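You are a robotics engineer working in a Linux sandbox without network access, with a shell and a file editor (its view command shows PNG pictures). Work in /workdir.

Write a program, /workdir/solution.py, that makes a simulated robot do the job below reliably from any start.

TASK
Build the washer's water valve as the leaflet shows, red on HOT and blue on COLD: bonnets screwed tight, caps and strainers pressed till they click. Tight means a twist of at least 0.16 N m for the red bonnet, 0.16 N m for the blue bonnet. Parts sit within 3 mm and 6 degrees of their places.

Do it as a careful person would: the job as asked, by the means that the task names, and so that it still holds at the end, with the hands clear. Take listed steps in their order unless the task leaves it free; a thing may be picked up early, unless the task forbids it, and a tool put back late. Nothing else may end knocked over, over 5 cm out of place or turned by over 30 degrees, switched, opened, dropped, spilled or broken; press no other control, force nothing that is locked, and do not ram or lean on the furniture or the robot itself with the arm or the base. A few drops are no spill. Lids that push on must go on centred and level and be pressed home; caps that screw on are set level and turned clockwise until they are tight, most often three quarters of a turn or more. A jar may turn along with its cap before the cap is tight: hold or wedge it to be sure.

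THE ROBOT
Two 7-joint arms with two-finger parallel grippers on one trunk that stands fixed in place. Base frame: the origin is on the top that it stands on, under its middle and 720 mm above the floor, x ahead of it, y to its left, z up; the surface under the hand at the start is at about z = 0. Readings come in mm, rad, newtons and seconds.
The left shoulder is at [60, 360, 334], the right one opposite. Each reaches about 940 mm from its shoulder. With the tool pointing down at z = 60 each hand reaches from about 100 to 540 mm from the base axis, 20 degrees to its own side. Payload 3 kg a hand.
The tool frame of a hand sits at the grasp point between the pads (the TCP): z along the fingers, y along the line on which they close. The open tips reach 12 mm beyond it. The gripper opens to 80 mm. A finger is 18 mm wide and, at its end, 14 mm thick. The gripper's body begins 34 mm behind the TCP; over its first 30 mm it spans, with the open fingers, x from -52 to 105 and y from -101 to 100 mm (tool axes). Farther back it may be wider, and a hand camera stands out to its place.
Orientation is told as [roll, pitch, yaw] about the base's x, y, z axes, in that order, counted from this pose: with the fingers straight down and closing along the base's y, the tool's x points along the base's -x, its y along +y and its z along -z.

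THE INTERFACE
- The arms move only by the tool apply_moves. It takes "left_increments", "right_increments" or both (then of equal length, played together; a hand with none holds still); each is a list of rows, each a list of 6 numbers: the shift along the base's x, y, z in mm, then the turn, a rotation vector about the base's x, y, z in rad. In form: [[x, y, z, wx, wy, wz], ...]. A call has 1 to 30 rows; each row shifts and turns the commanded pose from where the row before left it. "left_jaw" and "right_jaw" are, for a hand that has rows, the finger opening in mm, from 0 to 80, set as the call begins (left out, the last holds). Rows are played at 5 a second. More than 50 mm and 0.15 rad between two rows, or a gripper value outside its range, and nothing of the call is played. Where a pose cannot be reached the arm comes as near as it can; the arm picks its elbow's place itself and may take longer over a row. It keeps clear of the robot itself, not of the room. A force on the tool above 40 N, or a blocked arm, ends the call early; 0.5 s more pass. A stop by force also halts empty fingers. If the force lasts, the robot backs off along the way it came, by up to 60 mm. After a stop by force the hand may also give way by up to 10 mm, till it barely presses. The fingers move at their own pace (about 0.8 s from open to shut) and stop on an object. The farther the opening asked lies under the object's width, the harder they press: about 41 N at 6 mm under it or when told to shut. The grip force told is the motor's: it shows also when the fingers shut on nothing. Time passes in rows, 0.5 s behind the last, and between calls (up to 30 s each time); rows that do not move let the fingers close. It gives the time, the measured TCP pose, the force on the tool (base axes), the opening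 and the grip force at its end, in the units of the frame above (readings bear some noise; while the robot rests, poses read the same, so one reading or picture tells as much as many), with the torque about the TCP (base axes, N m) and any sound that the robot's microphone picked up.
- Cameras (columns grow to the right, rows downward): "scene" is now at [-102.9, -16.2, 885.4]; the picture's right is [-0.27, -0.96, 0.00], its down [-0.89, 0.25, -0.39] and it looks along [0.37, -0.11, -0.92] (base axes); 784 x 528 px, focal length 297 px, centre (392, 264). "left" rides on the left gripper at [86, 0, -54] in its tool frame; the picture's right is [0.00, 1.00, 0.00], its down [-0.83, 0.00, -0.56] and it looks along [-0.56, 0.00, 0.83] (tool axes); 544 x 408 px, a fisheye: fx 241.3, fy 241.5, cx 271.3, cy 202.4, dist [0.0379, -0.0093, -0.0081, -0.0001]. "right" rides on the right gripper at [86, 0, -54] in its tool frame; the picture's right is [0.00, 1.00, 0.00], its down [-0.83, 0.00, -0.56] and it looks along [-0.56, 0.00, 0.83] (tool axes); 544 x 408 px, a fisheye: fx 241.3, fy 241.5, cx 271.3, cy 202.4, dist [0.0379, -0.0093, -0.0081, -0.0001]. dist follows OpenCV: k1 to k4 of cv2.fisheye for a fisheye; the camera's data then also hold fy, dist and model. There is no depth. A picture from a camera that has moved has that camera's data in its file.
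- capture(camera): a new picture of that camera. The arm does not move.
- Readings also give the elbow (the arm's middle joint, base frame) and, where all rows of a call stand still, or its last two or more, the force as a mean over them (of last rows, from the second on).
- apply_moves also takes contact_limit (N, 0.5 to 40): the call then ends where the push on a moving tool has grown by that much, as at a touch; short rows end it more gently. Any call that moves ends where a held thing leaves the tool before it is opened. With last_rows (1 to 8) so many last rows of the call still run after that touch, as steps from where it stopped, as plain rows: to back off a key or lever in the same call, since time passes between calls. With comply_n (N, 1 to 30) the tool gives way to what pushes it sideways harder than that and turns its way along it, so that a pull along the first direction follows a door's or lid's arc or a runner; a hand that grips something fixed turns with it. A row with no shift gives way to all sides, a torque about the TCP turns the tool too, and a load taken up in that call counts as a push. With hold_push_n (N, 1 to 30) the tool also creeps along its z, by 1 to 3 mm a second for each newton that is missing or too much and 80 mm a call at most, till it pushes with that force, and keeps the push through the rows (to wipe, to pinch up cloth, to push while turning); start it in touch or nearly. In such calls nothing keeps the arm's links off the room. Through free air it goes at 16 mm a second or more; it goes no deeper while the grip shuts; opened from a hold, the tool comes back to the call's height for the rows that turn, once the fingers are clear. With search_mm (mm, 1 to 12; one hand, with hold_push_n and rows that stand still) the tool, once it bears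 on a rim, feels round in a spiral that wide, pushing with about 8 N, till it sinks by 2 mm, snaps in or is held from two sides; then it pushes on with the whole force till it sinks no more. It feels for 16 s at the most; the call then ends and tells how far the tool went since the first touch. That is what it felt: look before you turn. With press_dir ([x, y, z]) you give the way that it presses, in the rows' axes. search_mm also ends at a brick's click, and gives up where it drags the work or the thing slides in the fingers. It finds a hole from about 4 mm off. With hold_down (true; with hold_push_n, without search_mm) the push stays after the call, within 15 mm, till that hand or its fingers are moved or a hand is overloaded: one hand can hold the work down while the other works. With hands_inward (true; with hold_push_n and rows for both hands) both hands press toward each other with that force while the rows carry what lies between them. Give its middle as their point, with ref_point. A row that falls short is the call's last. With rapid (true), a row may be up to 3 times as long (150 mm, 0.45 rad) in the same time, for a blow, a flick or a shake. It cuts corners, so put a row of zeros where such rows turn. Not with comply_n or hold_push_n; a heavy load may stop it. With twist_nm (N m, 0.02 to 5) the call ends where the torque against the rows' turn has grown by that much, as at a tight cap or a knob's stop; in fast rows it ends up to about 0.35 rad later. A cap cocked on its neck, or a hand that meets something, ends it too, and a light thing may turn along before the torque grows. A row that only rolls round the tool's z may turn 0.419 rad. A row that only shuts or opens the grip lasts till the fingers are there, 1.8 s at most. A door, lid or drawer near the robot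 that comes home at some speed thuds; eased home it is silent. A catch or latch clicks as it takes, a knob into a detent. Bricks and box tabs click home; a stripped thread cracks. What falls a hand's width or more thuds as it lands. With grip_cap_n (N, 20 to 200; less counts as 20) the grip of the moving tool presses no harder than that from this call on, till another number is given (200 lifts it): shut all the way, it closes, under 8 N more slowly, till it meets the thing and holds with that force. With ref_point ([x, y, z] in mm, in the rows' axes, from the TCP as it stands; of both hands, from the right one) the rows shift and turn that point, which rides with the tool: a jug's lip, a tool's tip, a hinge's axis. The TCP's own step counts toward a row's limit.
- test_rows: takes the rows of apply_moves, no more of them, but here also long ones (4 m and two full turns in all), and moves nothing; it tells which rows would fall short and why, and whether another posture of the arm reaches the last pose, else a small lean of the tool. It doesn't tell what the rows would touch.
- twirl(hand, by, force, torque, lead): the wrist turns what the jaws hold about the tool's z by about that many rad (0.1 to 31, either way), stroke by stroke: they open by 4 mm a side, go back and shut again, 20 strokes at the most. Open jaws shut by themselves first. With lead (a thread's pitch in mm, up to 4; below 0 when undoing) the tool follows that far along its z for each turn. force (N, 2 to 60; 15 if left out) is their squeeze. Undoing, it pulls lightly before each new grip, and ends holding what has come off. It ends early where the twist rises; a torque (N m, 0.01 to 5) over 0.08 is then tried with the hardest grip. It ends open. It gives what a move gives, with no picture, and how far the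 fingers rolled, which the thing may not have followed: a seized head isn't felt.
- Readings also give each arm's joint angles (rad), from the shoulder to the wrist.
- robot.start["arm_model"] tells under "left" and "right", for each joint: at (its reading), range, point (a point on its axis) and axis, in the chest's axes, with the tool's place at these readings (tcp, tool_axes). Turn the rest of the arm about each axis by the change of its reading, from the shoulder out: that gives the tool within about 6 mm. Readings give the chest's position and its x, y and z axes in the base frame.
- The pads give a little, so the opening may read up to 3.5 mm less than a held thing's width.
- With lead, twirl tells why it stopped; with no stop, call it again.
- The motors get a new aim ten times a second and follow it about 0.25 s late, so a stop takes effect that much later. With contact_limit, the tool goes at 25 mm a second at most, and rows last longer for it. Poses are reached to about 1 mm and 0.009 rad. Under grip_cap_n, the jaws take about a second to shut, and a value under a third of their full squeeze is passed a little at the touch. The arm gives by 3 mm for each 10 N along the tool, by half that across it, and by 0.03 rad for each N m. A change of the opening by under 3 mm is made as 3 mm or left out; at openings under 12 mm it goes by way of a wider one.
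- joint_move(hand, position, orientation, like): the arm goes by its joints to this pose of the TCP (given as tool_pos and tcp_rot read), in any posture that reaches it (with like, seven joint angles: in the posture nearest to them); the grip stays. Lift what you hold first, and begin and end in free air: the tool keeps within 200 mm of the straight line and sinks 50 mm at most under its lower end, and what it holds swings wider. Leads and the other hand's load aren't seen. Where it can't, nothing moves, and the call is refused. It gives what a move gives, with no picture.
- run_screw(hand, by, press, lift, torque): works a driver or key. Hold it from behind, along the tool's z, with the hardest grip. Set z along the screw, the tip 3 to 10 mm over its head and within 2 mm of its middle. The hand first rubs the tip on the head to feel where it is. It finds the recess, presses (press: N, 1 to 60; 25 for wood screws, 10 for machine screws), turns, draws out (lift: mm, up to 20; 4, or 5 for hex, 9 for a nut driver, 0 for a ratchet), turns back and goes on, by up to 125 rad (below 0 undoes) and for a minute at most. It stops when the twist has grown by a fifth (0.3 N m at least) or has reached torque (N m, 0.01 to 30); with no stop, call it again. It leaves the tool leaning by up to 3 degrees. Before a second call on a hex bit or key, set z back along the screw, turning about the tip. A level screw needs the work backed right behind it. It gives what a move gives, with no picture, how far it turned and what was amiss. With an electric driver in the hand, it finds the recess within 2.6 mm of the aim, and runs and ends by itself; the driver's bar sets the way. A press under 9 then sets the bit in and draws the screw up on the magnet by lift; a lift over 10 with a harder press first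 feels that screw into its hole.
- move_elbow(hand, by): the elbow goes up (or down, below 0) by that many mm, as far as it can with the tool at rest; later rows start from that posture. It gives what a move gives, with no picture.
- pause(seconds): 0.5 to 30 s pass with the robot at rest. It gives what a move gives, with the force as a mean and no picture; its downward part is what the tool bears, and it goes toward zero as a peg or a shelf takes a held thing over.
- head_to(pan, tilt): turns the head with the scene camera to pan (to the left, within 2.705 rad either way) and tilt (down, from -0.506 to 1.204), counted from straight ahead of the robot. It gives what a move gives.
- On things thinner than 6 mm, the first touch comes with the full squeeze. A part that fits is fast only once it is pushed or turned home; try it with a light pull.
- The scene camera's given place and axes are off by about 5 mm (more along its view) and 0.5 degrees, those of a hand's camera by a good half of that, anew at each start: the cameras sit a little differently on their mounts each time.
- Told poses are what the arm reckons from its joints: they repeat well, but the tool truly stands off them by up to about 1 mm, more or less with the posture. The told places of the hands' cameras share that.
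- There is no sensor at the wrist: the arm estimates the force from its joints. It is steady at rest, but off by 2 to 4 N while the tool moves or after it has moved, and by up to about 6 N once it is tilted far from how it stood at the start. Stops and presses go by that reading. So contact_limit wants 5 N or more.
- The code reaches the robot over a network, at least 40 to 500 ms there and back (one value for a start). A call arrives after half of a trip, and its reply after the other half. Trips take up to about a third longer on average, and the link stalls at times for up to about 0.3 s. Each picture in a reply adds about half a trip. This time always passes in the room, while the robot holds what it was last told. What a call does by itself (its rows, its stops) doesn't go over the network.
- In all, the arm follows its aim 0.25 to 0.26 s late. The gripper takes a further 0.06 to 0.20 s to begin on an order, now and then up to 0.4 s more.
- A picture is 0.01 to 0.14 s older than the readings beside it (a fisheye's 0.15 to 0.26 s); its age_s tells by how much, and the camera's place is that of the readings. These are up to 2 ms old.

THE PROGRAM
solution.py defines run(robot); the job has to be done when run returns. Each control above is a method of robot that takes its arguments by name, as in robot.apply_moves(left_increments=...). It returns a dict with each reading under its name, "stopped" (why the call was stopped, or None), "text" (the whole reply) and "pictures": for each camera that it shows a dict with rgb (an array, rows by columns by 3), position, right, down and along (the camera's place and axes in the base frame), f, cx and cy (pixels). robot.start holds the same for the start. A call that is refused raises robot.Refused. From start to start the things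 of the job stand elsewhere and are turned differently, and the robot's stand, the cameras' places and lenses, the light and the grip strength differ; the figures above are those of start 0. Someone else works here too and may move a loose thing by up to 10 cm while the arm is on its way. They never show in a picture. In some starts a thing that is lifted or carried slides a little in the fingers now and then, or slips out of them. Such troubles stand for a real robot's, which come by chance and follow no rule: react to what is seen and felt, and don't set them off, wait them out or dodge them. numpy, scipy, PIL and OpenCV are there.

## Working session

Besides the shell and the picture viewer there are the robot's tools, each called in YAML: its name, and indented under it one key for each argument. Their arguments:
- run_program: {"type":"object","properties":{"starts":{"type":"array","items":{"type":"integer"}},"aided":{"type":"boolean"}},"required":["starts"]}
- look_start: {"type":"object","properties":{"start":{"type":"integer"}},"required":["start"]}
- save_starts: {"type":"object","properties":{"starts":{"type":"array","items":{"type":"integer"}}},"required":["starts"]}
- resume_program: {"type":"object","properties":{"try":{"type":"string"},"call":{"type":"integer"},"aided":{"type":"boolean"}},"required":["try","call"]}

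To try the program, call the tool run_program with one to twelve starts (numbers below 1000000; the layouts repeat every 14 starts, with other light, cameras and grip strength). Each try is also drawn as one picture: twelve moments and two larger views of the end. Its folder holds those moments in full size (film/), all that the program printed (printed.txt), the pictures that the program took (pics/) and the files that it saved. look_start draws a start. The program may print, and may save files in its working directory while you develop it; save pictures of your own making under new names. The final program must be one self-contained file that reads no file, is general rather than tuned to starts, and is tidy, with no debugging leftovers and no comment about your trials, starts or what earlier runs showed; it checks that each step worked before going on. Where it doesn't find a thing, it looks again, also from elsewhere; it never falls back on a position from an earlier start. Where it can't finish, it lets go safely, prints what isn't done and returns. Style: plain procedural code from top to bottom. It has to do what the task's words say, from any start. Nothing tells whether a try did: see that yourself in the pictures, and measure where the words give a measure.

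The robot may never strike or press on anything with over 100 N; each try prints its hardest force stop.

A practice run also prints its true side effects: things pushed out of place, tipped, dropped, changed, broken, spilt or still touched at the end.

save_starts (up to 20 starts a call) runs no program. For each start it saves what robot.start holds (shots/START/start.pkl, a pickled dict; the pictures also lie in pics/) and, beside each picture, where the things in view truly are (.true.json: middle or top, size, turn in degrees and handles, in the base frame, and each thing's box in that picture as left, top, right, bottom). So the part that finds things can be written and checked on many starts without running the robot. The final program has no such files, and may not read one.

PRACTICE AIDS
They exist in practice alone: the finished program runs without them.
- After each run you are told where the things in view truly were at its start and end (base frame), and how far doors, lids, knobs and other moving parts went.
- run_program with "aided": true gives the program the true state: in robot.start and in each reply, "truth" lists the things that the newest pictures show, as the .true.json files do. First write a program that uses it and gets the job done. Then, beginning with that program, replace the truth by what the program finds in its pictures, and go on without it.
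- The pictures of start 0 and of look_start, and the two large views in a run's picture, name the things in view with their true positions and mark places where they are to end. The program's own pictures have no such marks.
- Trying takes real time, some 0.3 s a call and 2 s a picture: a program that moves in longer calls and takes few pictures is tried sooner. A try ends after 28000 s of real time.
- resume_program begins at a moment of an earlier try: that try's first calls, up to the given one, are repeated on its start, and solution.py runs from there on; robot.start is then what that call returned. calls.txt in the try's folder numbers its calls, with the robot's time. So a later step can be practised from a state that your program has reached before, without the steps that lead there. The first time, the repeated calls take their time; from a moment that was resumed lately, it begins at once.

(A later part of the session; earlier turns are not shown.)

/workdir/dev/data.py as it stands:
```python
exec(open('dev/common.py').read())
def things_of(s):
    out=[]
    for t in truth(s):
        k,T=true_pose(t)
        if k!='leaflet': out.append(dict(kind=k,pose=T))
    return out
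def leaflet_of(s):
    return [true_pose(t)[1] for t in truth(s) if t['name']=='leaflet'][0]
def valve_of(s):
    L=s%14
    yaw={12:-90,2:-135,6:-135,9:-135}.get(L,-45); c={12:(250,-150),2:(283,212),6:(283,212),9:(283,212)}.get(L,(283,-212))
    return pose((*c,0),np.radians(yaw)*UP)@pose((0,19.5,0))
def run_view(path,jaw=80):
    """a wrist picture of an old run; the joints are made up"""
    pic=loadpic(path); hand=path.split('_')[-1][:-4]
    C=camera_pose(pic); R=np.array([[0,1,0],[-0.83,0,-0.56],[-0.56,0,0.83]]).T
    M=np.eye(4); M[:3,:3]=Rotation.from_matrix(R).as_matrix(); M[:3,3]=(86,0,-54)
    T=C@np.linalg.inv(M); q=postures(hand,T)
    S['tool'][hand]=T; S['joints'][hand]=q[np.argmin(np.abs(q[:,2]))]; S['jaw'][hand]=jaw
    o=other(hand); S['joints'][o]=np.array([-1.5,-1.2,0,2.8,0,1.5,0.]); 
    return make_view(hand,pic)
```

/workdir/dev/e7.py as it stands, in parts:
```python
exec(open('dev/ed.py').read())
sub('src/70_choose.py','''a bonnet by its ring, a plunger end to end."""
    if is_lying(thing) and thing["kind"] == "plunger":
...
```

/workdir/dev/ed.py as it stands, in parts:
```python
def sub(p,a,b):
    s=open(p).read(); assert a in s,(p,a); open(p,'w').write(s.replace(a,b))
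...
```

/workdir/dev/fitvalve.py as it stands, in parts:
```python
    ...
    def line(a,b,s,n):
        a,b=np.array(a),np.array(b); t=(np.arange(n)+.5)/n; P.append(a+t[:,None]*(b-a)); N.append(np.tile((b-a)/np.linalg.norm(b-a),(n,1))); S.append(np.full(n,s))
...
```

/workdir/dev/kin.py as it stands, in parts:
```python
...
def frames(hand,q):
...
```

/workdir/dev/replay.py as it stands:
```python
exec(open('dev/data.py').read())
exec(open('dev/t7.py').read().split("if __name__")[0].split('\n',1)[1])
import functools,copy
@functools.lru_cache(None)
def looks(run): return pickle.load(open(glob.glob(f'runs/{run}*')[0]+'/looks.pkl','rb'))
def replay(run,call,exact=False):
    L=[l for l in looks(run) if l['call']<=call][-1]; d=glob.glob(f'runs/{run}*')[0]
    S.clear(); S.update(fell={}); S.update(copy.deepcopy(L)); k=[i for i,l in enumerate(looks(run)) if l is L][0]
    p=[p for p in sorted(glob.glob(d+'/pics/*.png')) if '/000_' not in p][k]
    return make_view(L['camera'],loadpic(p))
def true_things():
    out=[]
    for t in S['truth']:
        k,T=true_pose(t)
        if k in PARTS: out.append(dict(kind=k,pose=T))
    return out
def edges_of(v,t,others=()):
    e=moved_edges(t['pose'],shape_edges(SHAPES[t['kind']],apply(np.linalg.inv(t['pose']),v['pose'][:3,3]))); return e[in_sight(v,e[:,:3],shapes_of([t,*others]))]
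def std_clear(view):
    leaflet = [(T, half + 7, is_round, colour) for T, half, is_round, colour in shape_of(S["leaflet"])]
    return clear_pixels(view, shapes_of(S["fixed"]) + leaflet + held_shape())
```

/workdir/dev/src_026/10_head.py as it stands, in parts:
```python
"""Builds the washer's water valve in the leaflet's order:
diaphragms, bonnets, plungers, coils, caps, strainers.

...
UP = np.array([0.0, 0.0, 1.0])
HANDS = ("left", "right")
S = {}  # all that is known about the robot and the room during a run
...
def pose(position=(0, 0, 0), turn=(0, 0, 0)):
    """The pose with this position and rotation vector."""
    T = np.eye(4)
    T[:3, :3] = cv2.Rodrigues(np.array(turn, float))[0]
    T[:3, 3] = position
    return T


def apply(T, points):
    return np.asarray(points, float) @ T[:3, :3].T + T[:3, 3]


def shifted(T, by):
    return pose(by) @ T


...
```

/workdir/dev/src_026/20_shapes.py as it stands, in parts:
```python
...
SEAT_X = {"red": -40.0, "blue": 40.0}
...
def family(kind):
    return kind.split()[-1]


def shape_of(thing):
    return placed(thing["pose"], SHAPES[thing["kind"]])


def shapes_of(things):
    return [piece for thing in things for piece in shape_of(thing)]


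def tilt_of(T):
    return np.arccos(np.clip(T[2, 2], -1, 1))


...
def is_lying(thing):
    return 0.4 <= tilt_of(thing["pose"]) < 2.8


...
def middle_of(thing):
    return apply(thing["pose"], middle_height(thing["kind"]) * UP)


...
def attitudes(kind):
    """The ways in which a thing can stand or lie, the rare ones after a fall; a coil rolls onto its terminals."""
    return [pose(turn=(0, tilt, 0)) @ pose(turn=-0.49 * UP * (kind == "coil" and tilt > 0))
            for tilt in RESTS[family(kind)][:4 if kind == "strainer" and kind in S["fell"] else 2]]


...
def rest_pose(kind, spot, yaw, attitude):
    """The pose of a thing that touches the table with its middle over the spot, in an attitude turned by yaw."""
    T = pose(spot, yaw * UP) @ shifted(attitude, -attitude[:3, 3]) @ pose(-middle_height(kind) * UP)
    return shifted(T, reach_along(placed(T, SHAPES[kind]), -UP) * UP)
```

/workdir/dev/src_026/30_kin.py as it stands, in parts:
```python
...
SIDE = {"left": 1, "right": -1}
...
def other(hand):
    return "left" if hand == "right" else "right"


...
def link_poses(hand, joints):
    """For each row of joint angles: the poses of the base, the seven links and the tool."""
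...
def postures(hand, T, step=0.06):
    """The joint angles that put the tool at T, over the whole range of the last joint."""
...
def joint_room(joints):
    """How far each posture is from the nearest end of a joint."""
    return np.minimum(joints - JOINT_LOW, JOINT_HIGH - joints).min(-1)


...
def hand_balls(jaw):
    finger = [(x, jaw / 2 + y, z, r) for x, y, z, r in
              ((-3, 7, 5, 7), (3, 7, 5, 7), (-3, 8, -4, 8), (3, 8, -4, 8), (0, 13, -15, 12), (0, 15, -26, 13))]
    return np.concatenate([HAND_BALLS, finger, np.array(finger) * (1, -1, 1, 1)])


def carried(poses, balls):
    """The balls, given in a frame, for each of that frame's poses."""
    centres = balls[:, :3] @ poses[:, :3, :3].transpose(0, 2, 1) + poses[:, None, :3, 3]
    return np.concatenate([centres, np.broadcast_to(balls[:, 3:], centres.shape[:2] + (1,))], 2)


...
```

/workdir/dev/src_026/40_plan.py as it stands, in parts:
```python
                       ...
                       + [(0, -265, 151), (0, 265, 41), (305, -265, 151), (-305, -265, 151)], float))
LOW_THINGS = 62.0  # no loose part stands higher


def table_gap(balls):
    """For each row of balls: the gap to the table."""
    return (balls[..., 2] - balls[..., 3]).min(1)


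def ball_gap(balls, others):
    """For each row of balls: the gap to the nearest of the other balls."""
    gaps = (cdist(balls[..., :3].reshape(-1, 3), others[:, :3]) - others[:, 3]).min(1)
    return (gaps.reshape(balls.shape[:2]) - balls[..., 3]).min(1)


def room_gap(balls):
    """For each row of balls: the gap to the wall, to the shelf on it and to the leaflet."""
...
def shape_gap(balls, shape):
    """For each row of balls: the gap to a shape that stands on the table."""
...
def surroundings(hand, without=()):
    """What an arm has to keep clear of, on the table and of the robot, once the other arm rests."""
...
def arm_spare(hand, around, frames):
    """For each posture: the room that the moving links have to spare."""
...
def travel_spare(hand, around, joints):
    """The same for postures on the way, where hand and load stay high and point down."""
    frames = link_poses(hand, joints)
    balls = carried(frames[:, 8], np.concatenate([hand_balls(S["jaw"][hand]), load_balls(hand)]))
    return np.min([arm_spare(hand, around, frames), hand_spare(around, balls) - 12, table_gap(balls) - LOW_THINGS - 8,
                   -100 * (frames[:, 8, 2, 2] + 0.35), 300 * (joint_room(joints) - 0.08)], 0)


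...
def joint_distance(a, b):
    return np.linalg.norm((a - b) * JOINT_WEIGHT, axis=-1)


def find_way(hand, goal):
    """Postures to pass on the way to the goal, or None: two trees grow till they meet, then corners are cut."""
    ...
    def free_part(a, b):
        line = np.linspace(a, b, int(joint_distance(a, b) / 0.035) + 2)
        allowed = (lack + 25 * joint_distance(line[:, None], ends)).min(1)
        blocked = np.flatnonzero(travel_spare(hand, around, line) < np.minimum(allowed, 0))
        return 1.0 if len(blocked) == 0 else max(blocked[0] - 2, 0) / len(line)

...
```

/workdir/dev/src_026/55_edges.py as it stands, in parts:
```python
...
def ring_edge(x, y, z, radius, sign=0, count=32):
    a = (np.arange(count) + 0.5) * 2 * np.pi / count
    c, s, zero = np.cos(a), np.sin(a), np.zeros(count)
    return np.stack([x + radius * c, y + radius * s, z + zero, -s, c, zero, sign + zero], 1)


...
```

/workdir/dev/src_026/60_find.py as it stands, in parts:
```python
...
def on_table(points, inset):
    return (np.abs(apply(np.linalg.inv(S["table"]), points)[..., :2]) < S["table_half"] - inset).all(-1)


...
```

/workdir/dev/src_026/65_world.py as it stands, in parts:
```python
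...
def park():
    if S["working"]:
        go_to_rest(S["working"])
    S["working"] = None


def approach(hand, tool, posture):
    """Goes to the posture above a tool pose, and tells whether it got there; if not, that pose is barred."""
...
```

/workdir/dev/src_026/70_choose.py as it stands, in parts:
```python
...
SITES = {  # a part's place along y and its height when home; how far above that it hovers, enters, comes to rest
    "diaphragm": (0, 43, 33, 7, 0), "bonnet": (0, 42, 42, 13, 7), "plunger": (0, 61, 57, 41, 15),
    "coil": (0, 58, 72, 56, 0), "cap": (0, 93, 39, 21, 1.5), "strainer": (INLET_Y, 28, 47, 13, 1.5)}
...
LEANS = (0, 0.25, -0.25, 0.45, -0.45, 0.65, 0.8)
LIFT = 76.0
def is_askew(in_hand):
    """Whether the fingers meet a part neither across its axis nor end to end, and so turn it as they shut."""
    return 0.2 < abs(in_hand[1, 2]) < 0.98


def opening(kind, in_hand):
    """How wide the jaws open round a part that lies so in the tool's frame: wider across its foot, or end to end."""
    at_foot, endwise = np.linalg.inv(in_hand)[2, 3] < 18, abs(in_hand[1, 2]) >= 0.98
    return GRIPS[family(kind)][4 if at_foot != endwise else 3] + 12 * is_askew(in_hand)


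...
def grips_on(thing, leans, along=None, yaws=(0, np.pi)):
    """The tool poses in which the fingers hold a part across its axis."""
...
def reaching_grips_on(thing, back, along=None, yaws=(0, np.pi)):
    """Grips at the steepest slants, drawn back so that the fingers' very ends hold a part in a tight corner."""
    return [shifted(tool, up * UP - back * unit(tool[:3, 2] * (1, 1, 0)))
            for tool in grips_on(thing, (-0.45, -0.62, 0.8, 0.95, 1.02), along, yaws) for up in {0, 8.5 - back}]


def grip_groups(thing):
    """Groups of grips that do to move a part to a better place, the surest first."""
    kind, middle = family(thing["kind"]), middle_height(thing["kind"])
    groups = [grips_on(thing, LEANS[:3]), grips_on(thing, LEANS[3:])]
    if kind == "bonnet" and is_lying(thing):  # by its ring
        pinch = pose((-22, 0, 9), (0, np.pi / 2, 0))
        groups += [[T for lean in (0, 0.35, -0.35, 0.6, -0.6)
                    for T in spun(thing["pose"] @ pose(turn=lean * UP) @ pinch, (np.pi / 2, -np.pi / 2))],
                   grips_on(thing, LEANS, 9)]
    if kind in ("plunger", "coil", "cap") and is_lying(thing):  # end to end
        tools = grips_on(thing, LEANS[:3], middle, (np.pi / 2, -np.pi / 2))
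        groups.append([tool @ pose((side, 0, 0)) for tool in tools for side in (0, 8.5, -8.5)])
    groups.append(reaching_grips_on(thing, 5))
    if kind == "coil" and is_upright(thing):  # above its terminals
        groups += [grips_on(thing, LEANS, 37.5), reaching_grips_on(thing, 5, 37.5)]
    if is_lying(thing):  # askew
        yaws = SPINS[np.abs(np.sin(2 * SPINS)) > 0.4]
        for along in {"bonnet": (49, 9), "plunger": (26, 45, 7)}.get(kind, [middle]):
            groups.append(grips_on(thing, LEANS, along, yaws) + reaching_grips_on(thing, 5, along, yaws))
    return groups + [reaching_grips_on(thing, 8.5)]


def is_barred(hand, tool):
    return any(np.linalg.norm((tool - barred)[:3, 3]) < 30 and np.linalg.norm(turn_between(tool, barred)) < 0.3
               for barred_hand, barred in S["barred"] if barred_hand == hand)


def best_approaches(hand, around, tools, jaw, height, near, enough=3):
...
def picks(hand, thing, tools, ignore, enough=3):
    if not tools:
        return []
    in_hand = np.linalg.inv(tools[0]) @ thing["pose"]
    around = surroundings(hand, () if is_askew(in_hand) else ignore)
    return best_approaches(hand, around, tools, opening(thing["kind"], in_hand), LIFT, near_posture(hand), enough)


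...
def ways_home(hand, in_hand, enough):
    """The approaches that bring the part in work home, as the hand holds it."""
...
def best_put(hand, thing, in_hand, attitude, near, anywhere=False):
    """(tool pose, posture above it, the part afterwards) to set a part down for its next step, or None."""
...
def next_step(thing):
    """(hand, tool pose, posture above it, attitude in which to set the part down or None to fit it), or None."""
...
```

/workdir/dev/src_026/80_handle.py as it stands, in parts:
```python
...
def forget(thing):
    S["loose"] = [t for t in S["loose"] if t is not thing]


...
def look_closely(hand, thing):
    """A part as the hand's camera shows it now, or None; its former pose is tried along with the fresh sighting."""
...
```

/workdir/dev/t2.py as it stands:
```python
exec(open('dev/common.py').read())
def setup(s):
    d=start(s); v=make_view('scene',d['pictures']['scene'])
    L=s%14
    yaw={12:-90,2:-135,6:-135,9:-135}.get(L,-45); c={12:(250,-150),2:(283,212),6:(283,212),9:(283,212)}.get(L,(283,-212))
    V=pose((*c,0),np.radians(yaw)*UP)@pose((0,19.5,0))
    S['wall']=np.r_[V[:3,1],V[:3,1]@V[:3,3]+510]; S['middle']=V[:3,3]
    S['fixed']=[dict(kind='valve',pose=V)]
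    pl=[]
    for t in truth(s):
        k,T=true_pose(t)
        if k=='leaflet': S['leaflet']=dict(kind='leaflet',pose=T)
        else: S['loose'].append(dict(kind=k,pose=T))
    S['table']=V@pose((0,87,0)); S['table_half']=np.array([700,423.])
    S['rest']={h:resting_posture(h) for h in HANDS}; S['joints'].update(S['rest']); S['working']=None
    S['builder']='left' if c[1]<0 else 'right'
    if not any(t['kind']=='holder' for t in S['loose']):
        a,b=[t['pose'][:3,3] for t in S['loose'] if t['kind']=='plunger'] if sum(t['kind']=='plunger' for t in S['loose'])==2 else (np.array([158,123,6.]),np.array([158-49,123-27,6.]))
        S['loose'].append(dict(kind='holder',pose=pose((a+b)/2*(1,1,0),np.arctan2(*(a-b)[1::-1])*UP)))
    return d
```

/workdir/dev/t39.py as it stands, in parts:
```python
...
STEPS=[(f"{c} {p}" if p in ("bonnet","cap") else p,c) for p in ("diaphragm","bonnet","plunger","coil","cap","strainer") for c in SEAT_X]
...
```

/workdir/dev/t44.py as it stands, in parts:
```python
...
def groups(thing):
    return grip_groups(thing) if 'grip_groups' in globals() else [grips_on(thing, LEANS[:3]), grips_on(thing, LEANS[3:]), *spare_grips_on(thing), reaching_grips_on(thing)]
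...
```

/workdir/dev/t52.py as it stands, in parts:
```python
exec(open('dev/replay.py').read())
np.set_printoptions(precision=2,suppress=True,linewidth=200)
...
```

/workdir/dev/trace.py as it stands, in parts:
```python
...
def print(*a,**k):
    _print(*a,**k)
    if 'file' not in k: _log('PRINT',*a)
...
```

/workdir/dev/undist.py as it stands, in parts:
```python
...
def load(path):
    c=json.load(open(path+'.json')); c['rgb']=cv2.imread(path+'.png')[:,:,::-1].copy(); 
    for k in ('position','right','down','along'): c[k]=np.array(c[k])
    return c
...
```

```bash
cd /workdir; cat > dev/t53.py <<'E'
exec(open('dev/replay.py').read())
np.set_printoptions(precision=1,suppress=True,linewidth=200)
v=replay('026_start986',528)
t=[t for t in S['loose'] if t['kind']=='strainer'][0]
now=look_closely.__globals__
look=lambda h:v
t=look_closely('right',t); S['barred']=[]
print(middle_of(t),tilt_of(t['pose']),t['pose'][:3,2],apply(np.linalg.inv(S['fixed'][0]['pose']),middle_of(t)))
im=v['rgb'].clip(0,255).astype(np.uint8).copy()
cv2.imwrite('a.png',cv2.resize(im[...,::-1],None,fx=1.8,fy=1.8))
def report(name,tools):
  for hand in HANDS:
    in_hand=np.linalg.inv(tools[0])@t['pose']
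    around=surroundings(hand,() if is_askew(in_hand) else [t]); jaw=opening('strainer',in_hand)
    balls=carried(np.array(tools),hand_balls(jaw))
    G=np.array([shape_gap(balls, around["shape"]) - 2, table_gap(balls) - 1, room_gap(balls) - 14, ball_gap(balls, around["robot"]) - 10, ball_gap(balls, around["foot"]) - 10])
    k=G.min(0).argmax(); print(name,hand,len(tools),'jaw',jaw,'best',G[:,k],'n free',(G.min(0)>0).sum(),'picks',len(picks(hand,t,tools,[t])))
for i,tools in enumerate(grip_groups(t)): report(i,tools)
report('ends',grips_on(t,LEANS,14,(np.pi/2,-np.pi/2)))
report('ends reach',reaching_grips_on(t,5,14,(np.pi/2,-np.pi/2)))
pickle.dump((dict(S),t),open('dev/s986.pkl','wb'))
E
python dev/t53.py
```

```text
[213.6 278.3  12.3] 1.269907082059021 [-0.2  0.9  0.3] [   1.6 -113.1   12.3]
0 left 6 jaw 32 best [ -8.2   5.7 224.2 199.7 -15.1] n free 0 picks 0
0 right 6 jaw 32 best [ -8.2   5.7 224.2 -15.1 444.7] n free 0 picks 0
1 left 8 jaw 32 best [ -5.1   6.4 260.7 188.4  -6.8] n free 0 picks 0
1 right 8 jaw 32 best [ -5.1   6.4 260.7  -6.8 474.2] n free 0 picks 0
2 left 20 jaw 32 best [-13.3   6.4 214.5 184.3  -2.2] n free 0 picks 0
2 right 20 jaw 32 best [-13.3   6.4 214.5  -2.2 435.4] n free 0 picks 0
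3 left 340 jaw 54 best [ -1.7   1.5 241.2 187.4  10.8] n free 0 picks 0
3 right 340 jaw 54 best [ -1.7   1.5 241.2  10.8 445.6] n free 0 picks 0
4 left 10 jaw 32 best [-14.8   6.4 211.3 181.4   1.1] n free 0 picks 0
4 right 10 jaw 32 best [-14.8   6.4 211.3   1.1 432.4] n free 0 picks 0
ends left 14 jaw 54 best [ -2.9   1.5 231.  202.1   5.2] n free 0 picks 0
ends right 14 jaw 54 best [ -2.9   1.5 231.    5.2 451.3] n free 0 picks 0
ends reach left 20 jaw 54 best [ -8.   -5.8 216.4 231.4  38.2] n free 0 picks 0
ends reach right 20 jaw 54 best [ -8.   -5.8 216.4  38.2 467.3] n free 0 picks 0
```

View /workdir/a.png

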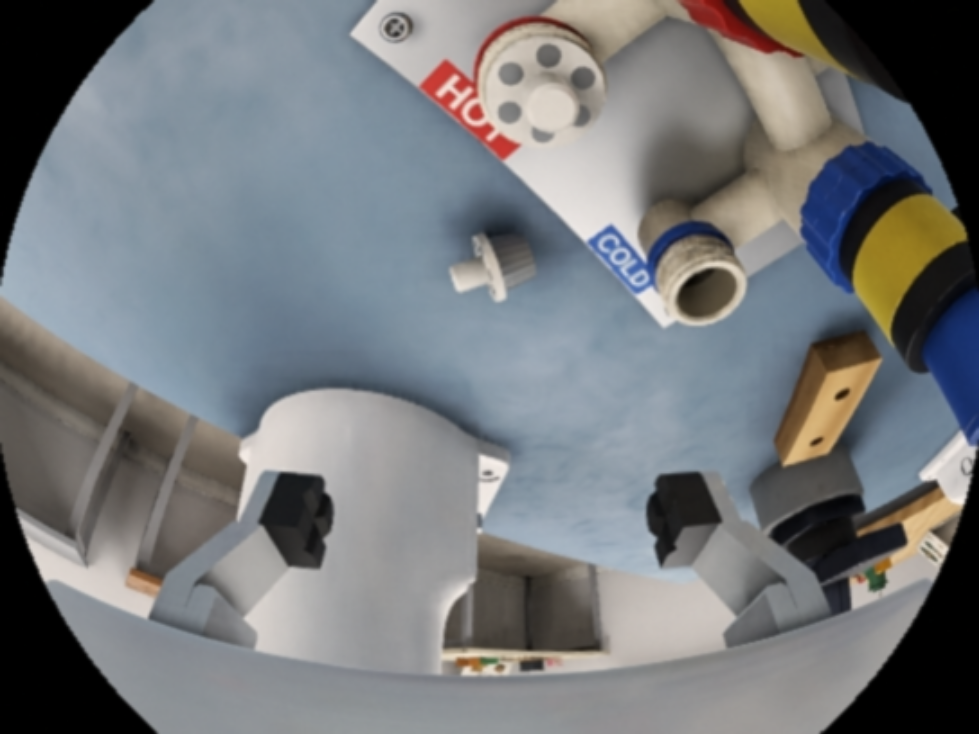

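```bash
cd /workdir; cat dev/t44.py; echo; echo ----; cat dev/t47.py; echo; echo ----; cat dev/t46.py; cat dev/ed.py
```

```text
exec(open('dev/t2.py').read())
def groups(thing):
    return grip_groups(thing) if 'grip_groups' in globals() else [grips_on(thing, LEANS[:3]), grips_on(thing, LEANS[3:]), *spare_grips_on(thing), reaching_grips_on(thing)]
def any_pick(t):
    for g,tools in enumerate(groups(t)):
        for h in sorted(HANDS,key=lambda h:h!=S['builder']):
            if picks(h,t,tools,[t],1): return str(g)
    return '#'
def make(kind,p,rng,lie=False):
    att=attitudes(kind)[1 if 'bonnet' in kind or lie else 0]
    return dict(kind=kind,pose=rest_pose(kind,np.r_[p,0],rng.uniform(0,6.3),att))
if __name__=='__main__':
  s=int(sys.argv[1]); setup(s); side=np.sign(S['middle'][1]); rng=np.random.default_rng(0); V=S['fixed'][0]['pose']
  for kind in sys.argv[2].split(','):
    lie=kind[0]=='_'; kind=kind.strip('_'); kind={'cap':'red cap','bonnet':'red bonnet'}.get(kind,kind); print(kind,lie)
    for name,c,radii,angles in (('base',(60,360*side),{"coil":(121,125,130),"red bonnet":(122,130,140,155)}.get(kind,(115,118,122)),np.arange(-60,101,10)),('post',(0,0),{"coil":(85,92),"red bonnet":(92,100,110,125)}.get(kind,(80,)),np.arange(-100,101,12.5))):
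        for r in radii:
            o=''
            for a in np.radians(angles):
                t=make(kind,c+r*np.array([np.cos(a),-side*np.sin(a)]),rng,lie); S['loose']=[t]; o+=any_pick(t)
            print(' ',name,r,o,flush=True)
    for y in (-130,):
        o=''
        for x in range(-260,261,32):
            t=make(kind,apply(S['leaflet']['pose'],(x,y,0))[:2],rng,lie); S['loose']=[t]; o+=any_pick(t)
        print('  leaf',y,o,flush=True)

----
exec(open('dev/replay.py').read())
import collections
for run in sorted(os.path.basename(d) for d in glob.glob('runs/01[78]*')):
  seen=collections.Counter()
  for L in looks(run):
    if L['camera']=='scene' or L['mount'].get('scene') is None or L['held']: continue
    tool=L['tool'][L['camera']]
    P=[t for t in L['truth'] if 'strainer' in t['name'] and np.hypot(*(tool[:3,3]-t['centre'])[:2])<30 and t['centre'][2]<20 and 'strainer' in L.get('fell',{})]
    for t in P:
        key=(tuple(t['centre']),tuple((tool[:3,:3]*3).round().flat)); seen[key]+=1
        if seen[key]>1: continue
        v=replay(run,L['call']); clear=std_clear(v); k='strainer'
        G0=guesses(v,clear,np.array(t['centre'],float),[k],42)
        G=[sharpened(v,g,S['fixed']) for g in G0]
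        sc=np.array([g['share']*g['gain']*is_plain(g) for g in G]); g=G[sc.argmax()]
        ok=abs(np.degrees(tilt_of(g['pose']))-t['tilt'])<15
        print('ok ' if ok else 'BAD',run[-3:],L['call'],t['tilt'],t['yaw'],'|',*[f"{'*'*(x is g)}t{np.degrees(tilt_of(x['pose'])):.0f} y{np.degrees(heading(x['pose']))*is_lying(x):.0f} s{x['share']:.2f} g{x['gain']/G[0]['gain']:.2f} f{x['fit']:.2f};" for x in G],flush=True)

----
exec(open('dev/t39.py').read().split("if __name__")[0])
def foot(t):
    """points of the outline on the table"""
    P=[]
    for T,h,r,_ in shape_of(t):
        if r: P+= [apply(T,ring_edge(0,0,z,h[0],0,12)[:,:3]) for z in (-h[2],h[2])]
        else: P+=[apply(T,[(i*h[0],j*h[1],0) for i in np.linspace(-1,1,9) for j in np.linspace(-1,1,5)])]
    return np.concatenate(P)[:,:2]
def gaps(t,others):
    F=foot(t); m=middle_of(t)
    return dict(other=min([cdist(F,foot(o)).min() for o in others if o is not t and o['kind']!='plunger'] or [999]),valve=cdist(F,foot(S['fixed'][0])).min(),
      base=cdist(F,[(60,360),(60,-360)]).min(),post=np.linalg.norm(F,axis=1).min(),
      leaf=np.linalg.norm(np.maximum(np.abs(apply(np.linalg.inv(S['leaflet']['pose']),np.c_[F,0*F[:,0]])[:,:2])-(210,96),0),axis=1).min(),
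      edge=(S['table_half']-np.abs(apply(np.linalg.inv(S['table']),np.c_[F,0*F[:,0]])[:,:2])).min(),far=-np.linalg.norm(m[:2]-S['middle'][:2]),x=-abs(apply(np.linalg.inv(S['table']),m)[0]),y=-apply(np.linalg.inv(S['leaflet']['pose']),m)[1],back=m[0],reach=-np.linalg.norm(m[:2]))
LIM=dict(other=19,valve=10,base=103,post=77,leaf=32,edge=50,far=-445,y=60,back=-100,reach=-770)
def random_layout(seed):
    rng=np.random.default_rng(seed); setup(int(rng.integers(14))); S['loose']=[]
    for kind in ['holder']+['diaphragm','coil','strainer']*2+['red bonnet','blue bonnet','red cap','blue cap']:
        while True:
            p=S['middle']+np.r_[rng.uniform(-450,450,2),0]
            t=dict(kind=kind,pose=rest_pose(kind,p,rng.uniform(0,6.3),attitudes(kind)[1 if 'bonnet' in kind else 0]))
            g=gaps(t,S['loose'])
            if all(g[k]>=v for k,v in LIM.items()) and (kind!='holder' or g['far']>-250): break
        S['loose'].append(t)
        if kind=='holder': S['loose']+=[dict(kind='plunger',pose=t['pose']@pose(h)) for h in HOLDER_HOLES]
if __name__=='__main__':
  if len(sys.argv)==1:
    G=[]
    for s in range(14):
        setup(s); G+=[dict(gaps(t,S['loose']),kind=t['kind']) for t in S['loose'] if t['kind']!='plunger']
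    for k in G[0]:
        if k!='kind': print(k,np.sort([g[k] for g in G])[:12].round(),'holder',np.sort([g[k] for g in G if g['kind']=='holder'])[:5].round())
  else:
    for s in range(*map(int,sys.argv[1:])):
        random_layout(s); print(s,plan_all([],None),flush=True)
def sub(p,a,b):
    s=open(p).read(); assert a in s,(p,a); open(p,'w').write(s.replace(a,b))
def between(p,a,b,new):
    s=open(p).read(); i=s.index(a); j=s.index(b,i) if b else len(s); open(p,'w').write(s[:i]+new+s[j:])
```

```bash
cd /workdir; cat > dev/t54.py <<'E'
exec(open('dev/t39.py').read().split("if __name__")[0])
import collections
def any_pick(t,groups):
    for g,tools in enumerate(groups):
        for h in sorted(HANDS,key=lambda h:h!=S['builder']):
            if picks(h,t,tools,[t],1): return True
    return False
def clear_of(t,others):
    P=np.concatenate([apply(T,ring_edge(0,0,z,h[0],0,12)[:,:3]) for T,h,r,_ in shape_of(t) if r for z in (-h[2],0,h[2])])
    return shape_gap(np.c_[P,0*P[:,0]][None],shapes_of(others))[0]>0.5 and cdist(P[:,:2],[(60,360),(60,-360)]).min()>82 and np.linalg.norm(P[:,:2],axis=1).min()>52 and room_gap(np.c_[P,0*P[:,0]][None])[0]>0
mode,n,seed=sys.argv[1],int(sys.argv[2]),int(sys.argv[3]); rng=np.random.default_rng(seed)
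C=collections.defaultdict(collections.Counter)
for i in range(n):
    s=i%14; setup(s)
    for kind,colour in STEPS:
        y,z=SITES[family(kind)][:2]
        S['home']=dict(kind=kind,pose=S['fixed'][0]['pose']@pose((SEAT_X[colour],y,z))); S['can fit']={}
        c=[t for t in S['loose'] if t['kind']==kind]
        if not c: continue
        t=c[0]; origin=middle_of(t)*(1,1,0); S['fell']={kind:origin}
        others=[x for x in S['loose']+S['fixed'] if x is not t]
        for _ in range(200):
            p=origin+np.r_[rng.normal(0,18,2),0] if mode=='origin' else S['home']['pose'][:3,3]*(1,1,0)+np.r_[rng.normal(0,70,2),0]
            A=attitudes(kind); t['pose']=rest_pose(kind,p,rng.uniform(0,6.3),A[1])
            if clear_of(t,others): break
        G=grip_groups(t)
        r='ok' if any_pick(t,G) else 'shallow' if family(kind) not in('plunger',) and any_pick(t,[[shifted(T,5.5*UP) for T in g] for g in G]) else 'none'
        C[family(kind)][r]+=1
        if r=='none': print(s,kind,middle_of(t)[:2].round(),apply(np.linalg.inv(S['fixed'][0]['pose']),middle_of(t))[:2].round(),flush=True)
        S['loose']=[x for x in S['loose'] if x is not t]; S['fixed'].append(S['home'])
print(mode,{k:dict(v) for k,v in C.items()})
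E
(timeout 550 python dev/t54.py origin 28 1 > /tmp/o1.txt 2>&1 &) ; timeout 550 python dev/t54.py site 28 2 > /tmp/o2.txt 2>&1; sleep 5; cat /tmp/o1.txt /tmp/o2.txt
```

```text
2 coil [167. 397.] [ -49. -233.]
3 strainer [ 138. -267.] [ -64. -161.]
5 plunger [ 459. -304.] [190.  40.]
6 plunger [67. 26.] [284. -41.]
11 coil [  56. -243.] [-139. -202.]
origin {'diaphragm': {'ok': 56}, 'bonnet': {'ok': 56}, 'plunger': {'ok': 52, 'none': 2}, 'coil': {'ok': 54, 'none': 2}, 'cap': {'ok': 52, 'shallow': 2}, 'strainer': {'ok': 52, 'none': 1, 'shallow': 3}}
1 strainer [ 165. -404.] [  52. -239.]
6 diaphragm [210. 282.] [   2. -121.]
6 blue bonnet [175. 281.] [  28. -145.]
6 plunger [141. 299.] [  39. -182.]
8 diaphragm [ 310. -151.] [-24.  43.]
10 diaphragm [ 347. -117.] [-22.  94.]
1 strainer [ 121. -270.] [ -74. -175.]
5 coil [ 169. -359.] [  24. -204.]
6 strainer [167. 304.] [  17. -166.]
site {'diaphragm': {'ok': 51, 'shallow': 2, 'none': 3}, 'bonnet': {'ok': 55, 'none': 1}, 'plunger': {'ok': 53, 'none': 1}, 'coil': {'ok': 55, 'none': 1}, 'cap': {'ok': 53, 'shallow': 1}, 'strainer': {'ok': 51, 'none': 3, 'shallow': 2}}
```

```bash
cd /workdir; cat > dev/t55.py <<'E'
exec(open('dev/t39.py').read().split("if __name__")[0])
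def any_pick(t,h):
    for g,tools in enumerate(grip_groups(t)):
        if picks(h,t,tools,[t],1): return str(g)
    return '#'
rng=np.random.default_rng(0)
setup(0)
for kind in sys.argv[1].split(','):
  kind={'cap':'red cap','bonnet':'red bonnet'}.get(kind,kind); print(kind,'y from -260 to 260;  left | right')
  for x in (30,0,-30,-60,-90,-120):
    o={h:'' for h in HANDS}
    for y in range(-260,261,26):
        t=dict(kind=kind,pose=rest_pose(kind,np.array([x,y,0.]),rng.uniform(0,6.3),attitudes(kind)[1 if 'bonnet' in kind else 0])); S['loose']=[t]
        for h in HANDS: o[h]+=any_pick(t,h) if np.hypot(x,y)>78 and on_table(middle_of(t),30) else ' '
    print('%5d'%x,o['left'],'|',o['right'],flush=True)
E
(timeout 500 python dev/t55.py cap > /tmp/o1.txt 2>&1 &) ; timeout 550 python dev/t55.py bonnet > /tmp/o2.txt 2>&1; sleep 5; cat /tmp/o1.txt /tmp/o2.txt
```

```text
red cap y from -260 to 260;  left | right
   30 #2000001     201#21## | #3110001     2000012#
    0 #100001       000112# | #211000       100001#
  -30 #1000011     1000113# | #2110001     1100001#
  -60 #1000001#   #1000111# | #1110001#   #1000001#
  -90  000000123#3200000111 |  110000123#3200000001
 -120   0000001111100000011 |   0000001111100000000
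red bonnet y from -260 to 260;  left | right
   30 #1220011     4666536# | #5222515     4000216#
    0 #331022       550665# | #632355       5502256
  -30 #1010021     55023266 | #1116035     #5622236
  -60 601001102   526102555 | 612212102   526100225
  -90  10000266666230001226 |  62100226666230100023
 -120   0100002213212001012 |   1100003213212000012
```

```bash
cd /workdir; python - <<'E'
exec(open('dev/ed.py').read())
sub('src/40_plan.py','''LOW_THINGS = 62.0  # no loose part stands higher
''','''LOW_THINGS = 62.0  # no loose part stands higher
HIGHEST = 440.0  # nearer to its head, the robot may swing an elbow up into the shelf
''')
sub('src/40_plan.py','''    """The same for postures on the way, where hand and load stay high and point down."""''','''    """The same for postures on the way, where hand and load stay over the parts and point down."""''')
sub('src/40_plan.py','''                   -100 * (frames[:, 8, 2, 2] + 0.35), 300 * (joint_room(joints) - 0.08)], 0)''','''                   HIGHEST - frames[:, 8, 2, 3], -100 * (frames[:, 8, 2, 2] + 0.35),
                   300 * (joint_room(joints) - 0.08)], 0)''')
sub('src/40_plan.py','''        allowed = (lack + 25 * joint_distance(line[:, None], ends)).min(1)''','''        allowed = (lack + np.maximum(-2.5 * lack, 25) * joint_distance(line[:, None], ends)).min(1)''')
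sub('src/70_choose.py','''def is_barred(hand, tool):
    return any(''','''def is_barred(hand, tool):
    """Whether a pose has failed before, or lies behind the post, which the other arm need not get round."""
    if tool[0, 3] < 0 and SIDE[hand] * tool[1, 3] < 0:
        return True
    return any(''')
sub('src/70_choose.py','''    return groups + [reaching_grips_on(thing, 8.5)]
''','''    groups.append(reaching_grips_on(thing, 8.5))
    if is_lying(thing) and kind not in ("plunger", "coil"):  # only just under its axis
        groups += [[shifted(tool, 5.5 * UP) for tool in tools] for tools in groups]
    return groups
''')
E
cat > dev/t56.py <<'E'
exec(open('dev/replay.py').read())
np.set_printoptions(precision=2,suppress=True,linewidth=200)
part=int(sys.argv[1]); n=0; T=[]
for i,d in enumerate(sorted(glob.glob('runs/02[2346]*'))):
    if i%2!=part: continue
    L=pickle.load(open(d+'/looks.pkl','rb')); seen=set()
    for l in L:
        for h in HANDS:
            P=l['came'][h]
            if len(P)<3 or 'home' not in l: continue
            k=tuple(np.round(P[-1],2))
            if k in seen: continue
            seen.add(k)
            S.clear(); S.update(copy.deepcopy(l)); 
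            if h!=S['working']: S['working']=h; S['held']=None; S['joints'][other(h)]=S['rest'][other(h)]
            S['joints'][h]=P[0]; S['came'][h]=[]
            t0=time.process_time(); w=find_way(h,P[-1]); dt=time.process_time()-t0; T.append(dt)
            if w is None or dt>3:
                p=link_poses(h,np.array(P))[:,8,:3,3]
                print(d[5:],l['call'],h,p[0].round(),p[-1].round(),'FAIL' if w is None else len(w),f'{dt:.0f}s',flush=True)
print(len(T),np.percentile(T,[50,90,99]))
E
(timeout 550 python dev/t56.py 0 > /tmp/o1.txt 2>&1 &) ; timeout 550 python dev/t56.py 1 > /tmp/o2.txt 2>&1; sleep 15; cat /tmp/o1.txt /tmp/o2.txt
```

```text
022_start727 382 left [ 324. -227.  149.] [322. 257. 341.] 4 5s
022_start727 409 left [322. 257. 342.] [ 96.  24. 108.] 4 5s
023_start840 63 left [ 267. -173.   98.] [321. 254. 341.] 3 8s
023_start840 327 left [ 322. -229.  162.] [ -52. -158.   97.] FAIL 27s
023_start840 342 left [ -51. -156.   96.] [ 267. -173.  154.] 5 16s
023_start842 74 right [  57. -132.   97.] [267. 170.  97.] 4 4s
023_start842 404 left [484. 403. 107.] [227. 211. 105.] 4 3s
023_start844 501 left [ 267. -172.  150.] [322. 257. 342.] 4 4s
023_start844 524 left [323. 257. 342.] [ 433. -190.   98.] 4 4s
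023_start846 270 right [ 330. -282.  342.] [416. 153. 108.] 2 3s
023_start846 342 right [323. 229. 149.] [-95. 178.  98.] FAIL 22s
023_start846 356 right [-94. 176.  99.] [265. 172. 154.] FAIL 23s
022_start725 336 left [331. 284. 341.] [ 354. -359.   98.] 2 5s
022_start739 382 right [ 441. -358.  105.] [ 227. -211.  105.] 4 3s
023_start841 110 left [332. 284. 342.] [ 432. -165.  118.] 2 4s
023_start845 60 left [ 268. -172.   97.] [320. 253. 342.] 3 4s
023_start845 108 left [320. 253. 341.] [ 517. -245.  118.] 2 8s
023_start849 78 left [  28. -114.   98.] [267. 171.  97.] 6 4s
023_start849 97 right [ 321. -253.  342.] [338.  83.  93.] 3 7s
023_start853 170 left [331. 282. 342.] [183. -59. 118.] 3 8s
023_start853 337 left [ 322. -228.  148.] [331. 282. 342.] 3 4s
026_start980 303 left [ 324. -229.  162.] [ -52. -155.  100.] 5 10s
026_start980 327 left [-114.  140.  122.] [149. -71.  99.] FAIL 22s
026_start986 380 right [323. 227. 146.] [-95. 175.  98.] 6 5s
026_start986 394 right [-95. 175.  99.] [267. 171. 154.] 6 3s
435 [0.34 1.52 6.12]
```

```bash
cd /workdir; cat > dev/t57.py <<'E'
exec(open('dev/t46.py').read().split("if __name__")[0])
OUT=[]
def travel(hand,goal):
    t0=time.process_time(); w=find_way(hand,goal); dt=time.process_time()-t0
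    if w is None: OUT.append(f"<NOWAY {hand} {link_poses(hand,S['joints'][hand])[0,8,:3,3].round()}->{link_poses(hand,goal)[0,8,:3,3].round()}>"); return False
    if dt>8: OUT.append(f'<{dt:.0f}s>')
    S['came'][hand]=[S['joints'][hand]]+w; S['joints'][hand]=goal; S['tool'][hand]=link_poses(hand,goal)[0,8]; return True
def sim():
    S['fell']={}; OUT.clear(); t0=time.time()
    for kind,colour in STEPS:
        y,z=SITES[family(kind)][:2]
        S['home']=dict(kind=kind,pose=S['fixed'][0]['pose']@pose((SEAT_X[colour],y,z))); S['can fit']={}
        c=[t for t in S['loose'] if t['kind']==kind]
        if not c: continue
        t=c[0]; OUT.append(' '+kind[:6]+':'); done=False
        for n in range(8):
            st=next_step(t)
            if not st: break
            hand,tool,q,att=st
            if not approach(hand,tool,q): continue
            OUT.append(f"{'B' if hand==S['builder'] else 'h'}")
            in_hand=np.linalg.inv(tool)@t['pose']; forget(t); S['held']=dict(kind=kind,pose=in_hand); S['jaw'][hand]=20
            ok=False
            for m in range(4):
                if att is None:
                    f=ways_home(hand,in_hand,3)
                    if f and approach(hand,*f[0][1:]): ok=done=True; break
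                else:
                    p=best_put(hand,t,in_hand,att,S['joints'][hand])
                    if p and approach(hand,*p[:2]): t['pose']=p[2]['pose']; S['loose'].append(t); ok=True; break
            S['held']=None; S['jaw'][hand]=80
            if done or not ok: break
        if not done: OUT.append(f"!!!!{middle_of(t)[:2].round()}"); forget(t)
        S['fixed'].append(S['home'])
    park()
    return ''.join(OUT)+f' {time.time()-t0:.0f}s'
if __name__=='__main__':
  for s in map(int,sys.argv[1:]):
    (setup if s<14 else random_layout)(s)
    try: print(s,sim(),flush=True)
    except Trouble as e: print(s,'TROUBLE',e,''.join(OUT),flush=True)
E
(timeout 570 python dev/t57.py 0 2 4 8 10 12 13 > /tmp/o1.txt 2>&1 &) ; timeout 570 python dev/t57.py 6 1 3 5 7 9 11 > /tmp/o2.txt 2>&1; cat /tmp/o1.txt /tmp/o2.txt
```

```text
Traceback (most recent call last):
  File "/workdir/dev/t57.py", line 1, in <module>
    exec(open('dev/t46.py').read().split("if __name__")[0])
    ~~~~^^^^^^^^^^^^^^^^^^^^^^^^^^^^^^^^^^^^^^^^^^^^^^^^^^^
  File "<string>", line 1
    exec(open('dev/t39.py').read().split("
                                         ^
SyntaxError: unterminated string literal (detected at line 1)
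Traceback (most recent call last):
  File "/workdir/dev/t57.py", line 1, in <module>
    exec(open('dev/t46.py').read().split("if __name__")[0])
    ~~~~^^^^^^^^^^^^^^^^^^^^^^^^^^^^^^^^^^^^^^^^^^^^^^^^^^^
  File "<string>", line 1
    exec(open('dev/t39.py').read().split("
                                         ^
SyntaxError: unterminated string literal (detected at line 1)
```

```bash
cd /workdir; sed -i "1s|.*|exec(open('dev/t46.py').read().rsplit('\\\\nif __name__',1)[0])|" dev/t57.py; head -1 dev/t57.py
(timeout 570 python dev/t57.py 0 2 4 8 10 12 13 > /tmp/o1.txt 2>&1 &) ; timeout 570 python dev/t57.py 6 1 3 5 7 9 11 > /tmp/o2.txt 2>&1; sleep 5; cat /tmp/o1.txt /tmp/o2.txt
```

```text
exec(open('dev/t46.py').read().rsplit('\nif __name__',1)[0])
0  diaphr:B diaphr:h red bo:hB blue b:BBB plunge:B plunge:B coil:B coil:B red ca:hB blue c:BB strain:B strain:h 33s
2  diaphr:B diaphr:h red bo:BB blue b:BBB plunge:B coil:BB coil:BB red ca:hB blue c:BB strain:h strain:B 43s
4  diaphr:BB diaphr:h red bo:hB blue b:BBB plunge:B plunge:B coil:B coil:B red ca:B blue c:hB strain:BB strain:BB 40s
8  diaphr:B diaphr:B red bo:hB blue b:BBB plunge:B plunge:B coil:B coil:BB red ca:B blue c:B strain:BB strain:h 27s
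10  diaphr:B diaphr:h red bo:BB blue b:BBB plunge:B plunge:B coil:B coil:hB red ca:BB blue c:B strain:B strain:B 29s
12  diaphr:B diaphr:h red bo:hB blue b:BB plunge:B plunge:B coil:B coil:BB red ca:B blue c:BB strain:B strain:B 25s
13  diaphr:B diaphr:B red bo:BB blue b:BB plunge:B plunge:B coil:BB coil:B red ca:B blue c:B strain:BB strain:h 27s
6  diaphr:B diaphr:B red bo:BBB blue b:hB plunge:B plunge:B coil:hB coil:B red ca:hB blue c:<20s>hB strain:BB strain:BB 59s
1  diaphr:B diaphr:B red bo:hB blue b:BBB plunge:B plunge:B coil:BB coil:hB red ca:B blue c:hB strain:B strain:h 36s
3  diaphr:B diaphr:B red bo:hB blue b:BBB plunge:B plunge:B coil:B coil:hB red ca:B blue c:hB strain:BB strain:B 46s
5  diaphr:B diaphr:h red bo:hB blue b:BBB plunge:B plunge:B coil:B coil:B red ca:B blue c:B strain:BB strain:h 27s
7  diaphr:B diaphr:h red bo:hB blue b:BB plunge:B plunge:B coil:B coil:B red ca:BB blue c:B strain:B strain:B 17s
9  diaphr:h diaphr:h red bo:BB blue b:hB plunge:B plunge:B coil:BB coil:B red ca:B blue c:B strain:h strain:BB 24s
11  diaphr:B diaphr:B red bo:hB blue b:hBB plunge:B plunge:B coil:B coil:BB red ca:B strain:BB strain:h 24s
```

```bash
cd /workdir; sed -i "s|if dt>8: OUT.append(f'<{dt:.0f}s>')|if dt>8: OUT.append(f\"<{dt:.0f}s {hand} {link_poses(hand,S['joints'][hand])[0,8,:3,3].round()}->{link_poses(hand,goal)[0,8,:3,3].round()}>\")|" dev/t57.py
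(timeout 570 python dev/t57.py $(seq 20 34) > /tmp/o1.txt 2>&1 &) ; timeout 570 python dev/t57.py 6 6 6 0 0 $(seq 40 46) > /tmp/o2.txt 2>&1; sleep 5; cat /tmp/o1.txt /tmp/o2.txt
```

```text
20  diaphr:h diaphr:h red bo:BB blue b:hBB plunge:B plunge:B coil:B coil:BB red ca:B blue c:B strain:BB strain:h 43s
21  diaphr:BB diaphr:B red bo:BB blue b:hB plunge:B plunge:B coil:B coil:B red ca:hB blue c:BB strain:B strain:hh 34s
22  diaphr:B diaphr:h red bo:hB blue b:hB plunge:B plunge:B coil:BB coil:B red ca:hB blue c:hB strain:BB strain:BB 54s
23  diaphr:B diaphr:B red bo:hB blue b:BB plunge:B plunge:B coil:B coil:BB red ca:B blue c:B strain:h strain:<10s right [ 229. -210.  105.]->[  -3. -114.  109.]>h<18s right [  -3. -114.  109.]->[163. -79. 109.]>B 82s
24  diaphr:B diaphr:B red bo:hB blue b:hB plunge:B plunge:B coil:BB coil:hB red ca:BB blue c:BB strain:B strain:B 29s
25  diaphr:B diaphr:B red bo:BBB blue b:BBB plunge:B plunge:B coil:<NOWAY right [   6. -771.  259.]->[ -25. -144.  110.]>hB coil:hB red ca:B blue c:BB strain:BB strain:B 85s
26  diaphr:h diaphr:B red bo:hBB blue b:BBB plunge:B plunge:B coil:B coil:hB red ca:B blue c:B strain:B strain:B 42s
27  diaphr:h diaphr:BB red bo:hBB blue b:BBB plunge:B plunge:B coil:hB coil:BB red ca:B blue c:B strain:h strain:B 49s
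28  diaphr:B diaphr:h red bo:BBB blue b:hB plunge:B plunge:B coil:hB coil:hB red ca:B blue c:hB strain:h strain:h 44s
29  diaphr:h diaphr:BB red bo:BBB blue b:hB plunge:B plunge:B coil:<18s right [   6. -771.  259.]->[ -61. -143.  110.]>hB coil:hB red ca:hB blue c:B strain:B strain:B 60s
6  diaphr:B diaphr:B red bo:BBB blue b:hB plunge:B plunge:B coil:hB coil:B red ca:hB blue c:<22s left [  6. 771. 259.]->[-93. 175.  98.]>hB strain:BB strain:BB 59s
6  diaphr:B diaphr:B red bo:BBB blue b:hB plunge:B plunge:B coil:hB coil:B red ca:hB blue c:<NOWAY left [  6. 771. 259.]->[-93. 175.  98.]><9s left [  6. 771. 259.]->[-93. 175.  98.]>hB strain:BB strain:BB 85s
6  diaphr:B diaphr:B red bo:BBB blue b:hB plunge:B plunge:B coil:hB coil:B red ca:hB blue c:<12s left [  6. 771. 259.]->[-93. 175.  98.]>hB strain:BB strain:BB 56s
0  diaphr:B diaphr:h red bo:hB blue b:BBB plunge:B plunge:B coil:B coil:B red ca:<19s right [   6. -771.  259.]->[ -51. -156.  100.]>hB blue c:BB strain:B strain:h 56s
0  diaphr:B diaphr:h red bo:hB blue b:BBB plunge:B plunge:B coil:B coil:B red ca:<27s right [   6. -771.  259.]->[ -51. -156.  100.]>hB blue c:BB strain:B strain:h 64s
40  diaphr:BB diaphr:BB red bo:BB blue b:hB plunge:B plunge:B coil:BB coil:B red ca:B blue c:hB strain:h strain:<NOWAY right [ 229. -210.  105.]->[ -52. -142.  108.]>hB 80s
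41  diaphr:B diaphr:h red bo:BBB blue b:hB plunge:B plunge:B coil:<NOWAY left [  6. 771. 259.]->[-33. 112. 110.]><NOWAY left [  6. 771. 259.]->[-33. 112. 111.]>hB coil:BB red ca:hB blue c:hB strain:B strain:B 117s
42  diaphr:B diaphr:B red bo:hB blue b:hB plunge:B plunge:B coil:B coil:B red ca:B blue c:hB strain:BB strain:BB 32s
```

```bash
cd /workdir; pgrep -fa "dev/t5"; cat > dev/t58.py <<'E'
exec(open('dev/t57.py').read().rsplit('\nif __name__',1)[0])
np.set_printoptions(precision=2,suppress=True,linewidth=200)
for s,kind in ((0,'red cap'),(6,'blue cap')):
    setup(s); S['fell']={}
    t=[t for t in S['loose'] if t['kind']==kind][0]
    S['loose']=[x for x in S['loose'] if family(x['kind']) in ('cap','strainer','holder')]
    S['home']=dict(kind=kind,pose=S['fixed'][0]['pose']@pose((-40,0,93))); S['can fit']={}
    hand,tool,q,att=next_step(t)
    print(s,hand,'rest',S['rest'][hand],'goal',q)
    S['working']=hand
    for _ in range(2):
        t0=time.time(); w=find_way(hand,q); print(f'{time.time()-t0:.0f}s')
        for x in w or []: print('   ',x,link_poses(hand,x)[0,8,:3,3].round())
    Q=postures(hand,shifted(tool,LIFT*UP),0.25); sp=arm_spare(hand,surroundings(hand),link_poses(hand,Q))
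    print(np.c_[Q,sp][(sp>0)&(joint_room(Q)>0.13)])
E
timeout 500 python dev/t58.py
```

```text
0 right rest [-1.7  -0.3   0.    2.6   0.    0.84 -0.8 ] goal [ 0.48 -0.43  1.66  2.76 -2.6  -0.35  0.91]
9s
    [-0.07 -0.46  1.44  2.91 -2.05 -0.3   0.6 ] [  86. -123.   91.]
    [ 0.08 -0.43  1.55  2.87 -2.21 -0.39  0.65] [  15. -143.   92.]
    [ 0.48 -0.43  1.66  2.76 -2.6  -0.35  0.91] [ -51. -156.  100.]
9s
    [-0.   -0.74  1.65  2.81 -2.58 -0.4   0.43] [ 127. -161.  107.]
    [ 0.29 -0.44  1.63  2.81 -2.49 -0.2   0.71] [   3. -121.   88.]
    [ 0.48 -0.43  1.66  2.76 -2.6  -0.35  0.91] [ -51. -156.  100.]
[[-2.62  0.52 -1.59  2.81 -2.34 -0.39  0.6   5.92]
 [-2.65  0.44 -1.51  2.77 -2.55 -0.35  0.85  6.  ]
 [ 0.52 -0.52  1.56  2.81 -2.34 -0.39  0.6  14.16]
 [ 0.49 -0.44  1.64  2.77 -2.55 -0.35  0.85 15.01]]
6 left rest [-1.7  -0.3   0.    2.6   0.    0.84 -0.8 ] goal [ 1.32  0.21  1.09  2.71  2.63 -0.38  0.73]
18s
17s
    [ 1.64 -0.18  0.47  2.93  2.57 -0.27  0.66] [ 39. 140. 132.]
    [ 1.67 -0.2   0.56  2.93  2.58 -0.28  0.64] [ 17. 142. 136.]
    [ 1.32  0.21  1.09  2.71  2.63 -0.38  0.73] [-93. 175.  98.]
[[ 1.24  0.24  1.21  2.73  2.52 -0.39  0.85 30.  ]
 [ 1.1   0.33  1.39  2.77  2.31 -0.44  1.1  30.  ]
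 [ 0.28 -0.32  1.76  2.77 -2.31 -0.44 -0.9   4.05]
 [ 0.14 -0.24  1.94  2.73 -2.53 -0.39 -0.65  4.47]
 [-1.91 -0.24 -1.93  2.73  2.52 -0.39  0.85 30.  ]
 [-2.04 -0.33 -1.75  2.77  2.31 -0.44  1.1  30.  ]]
```

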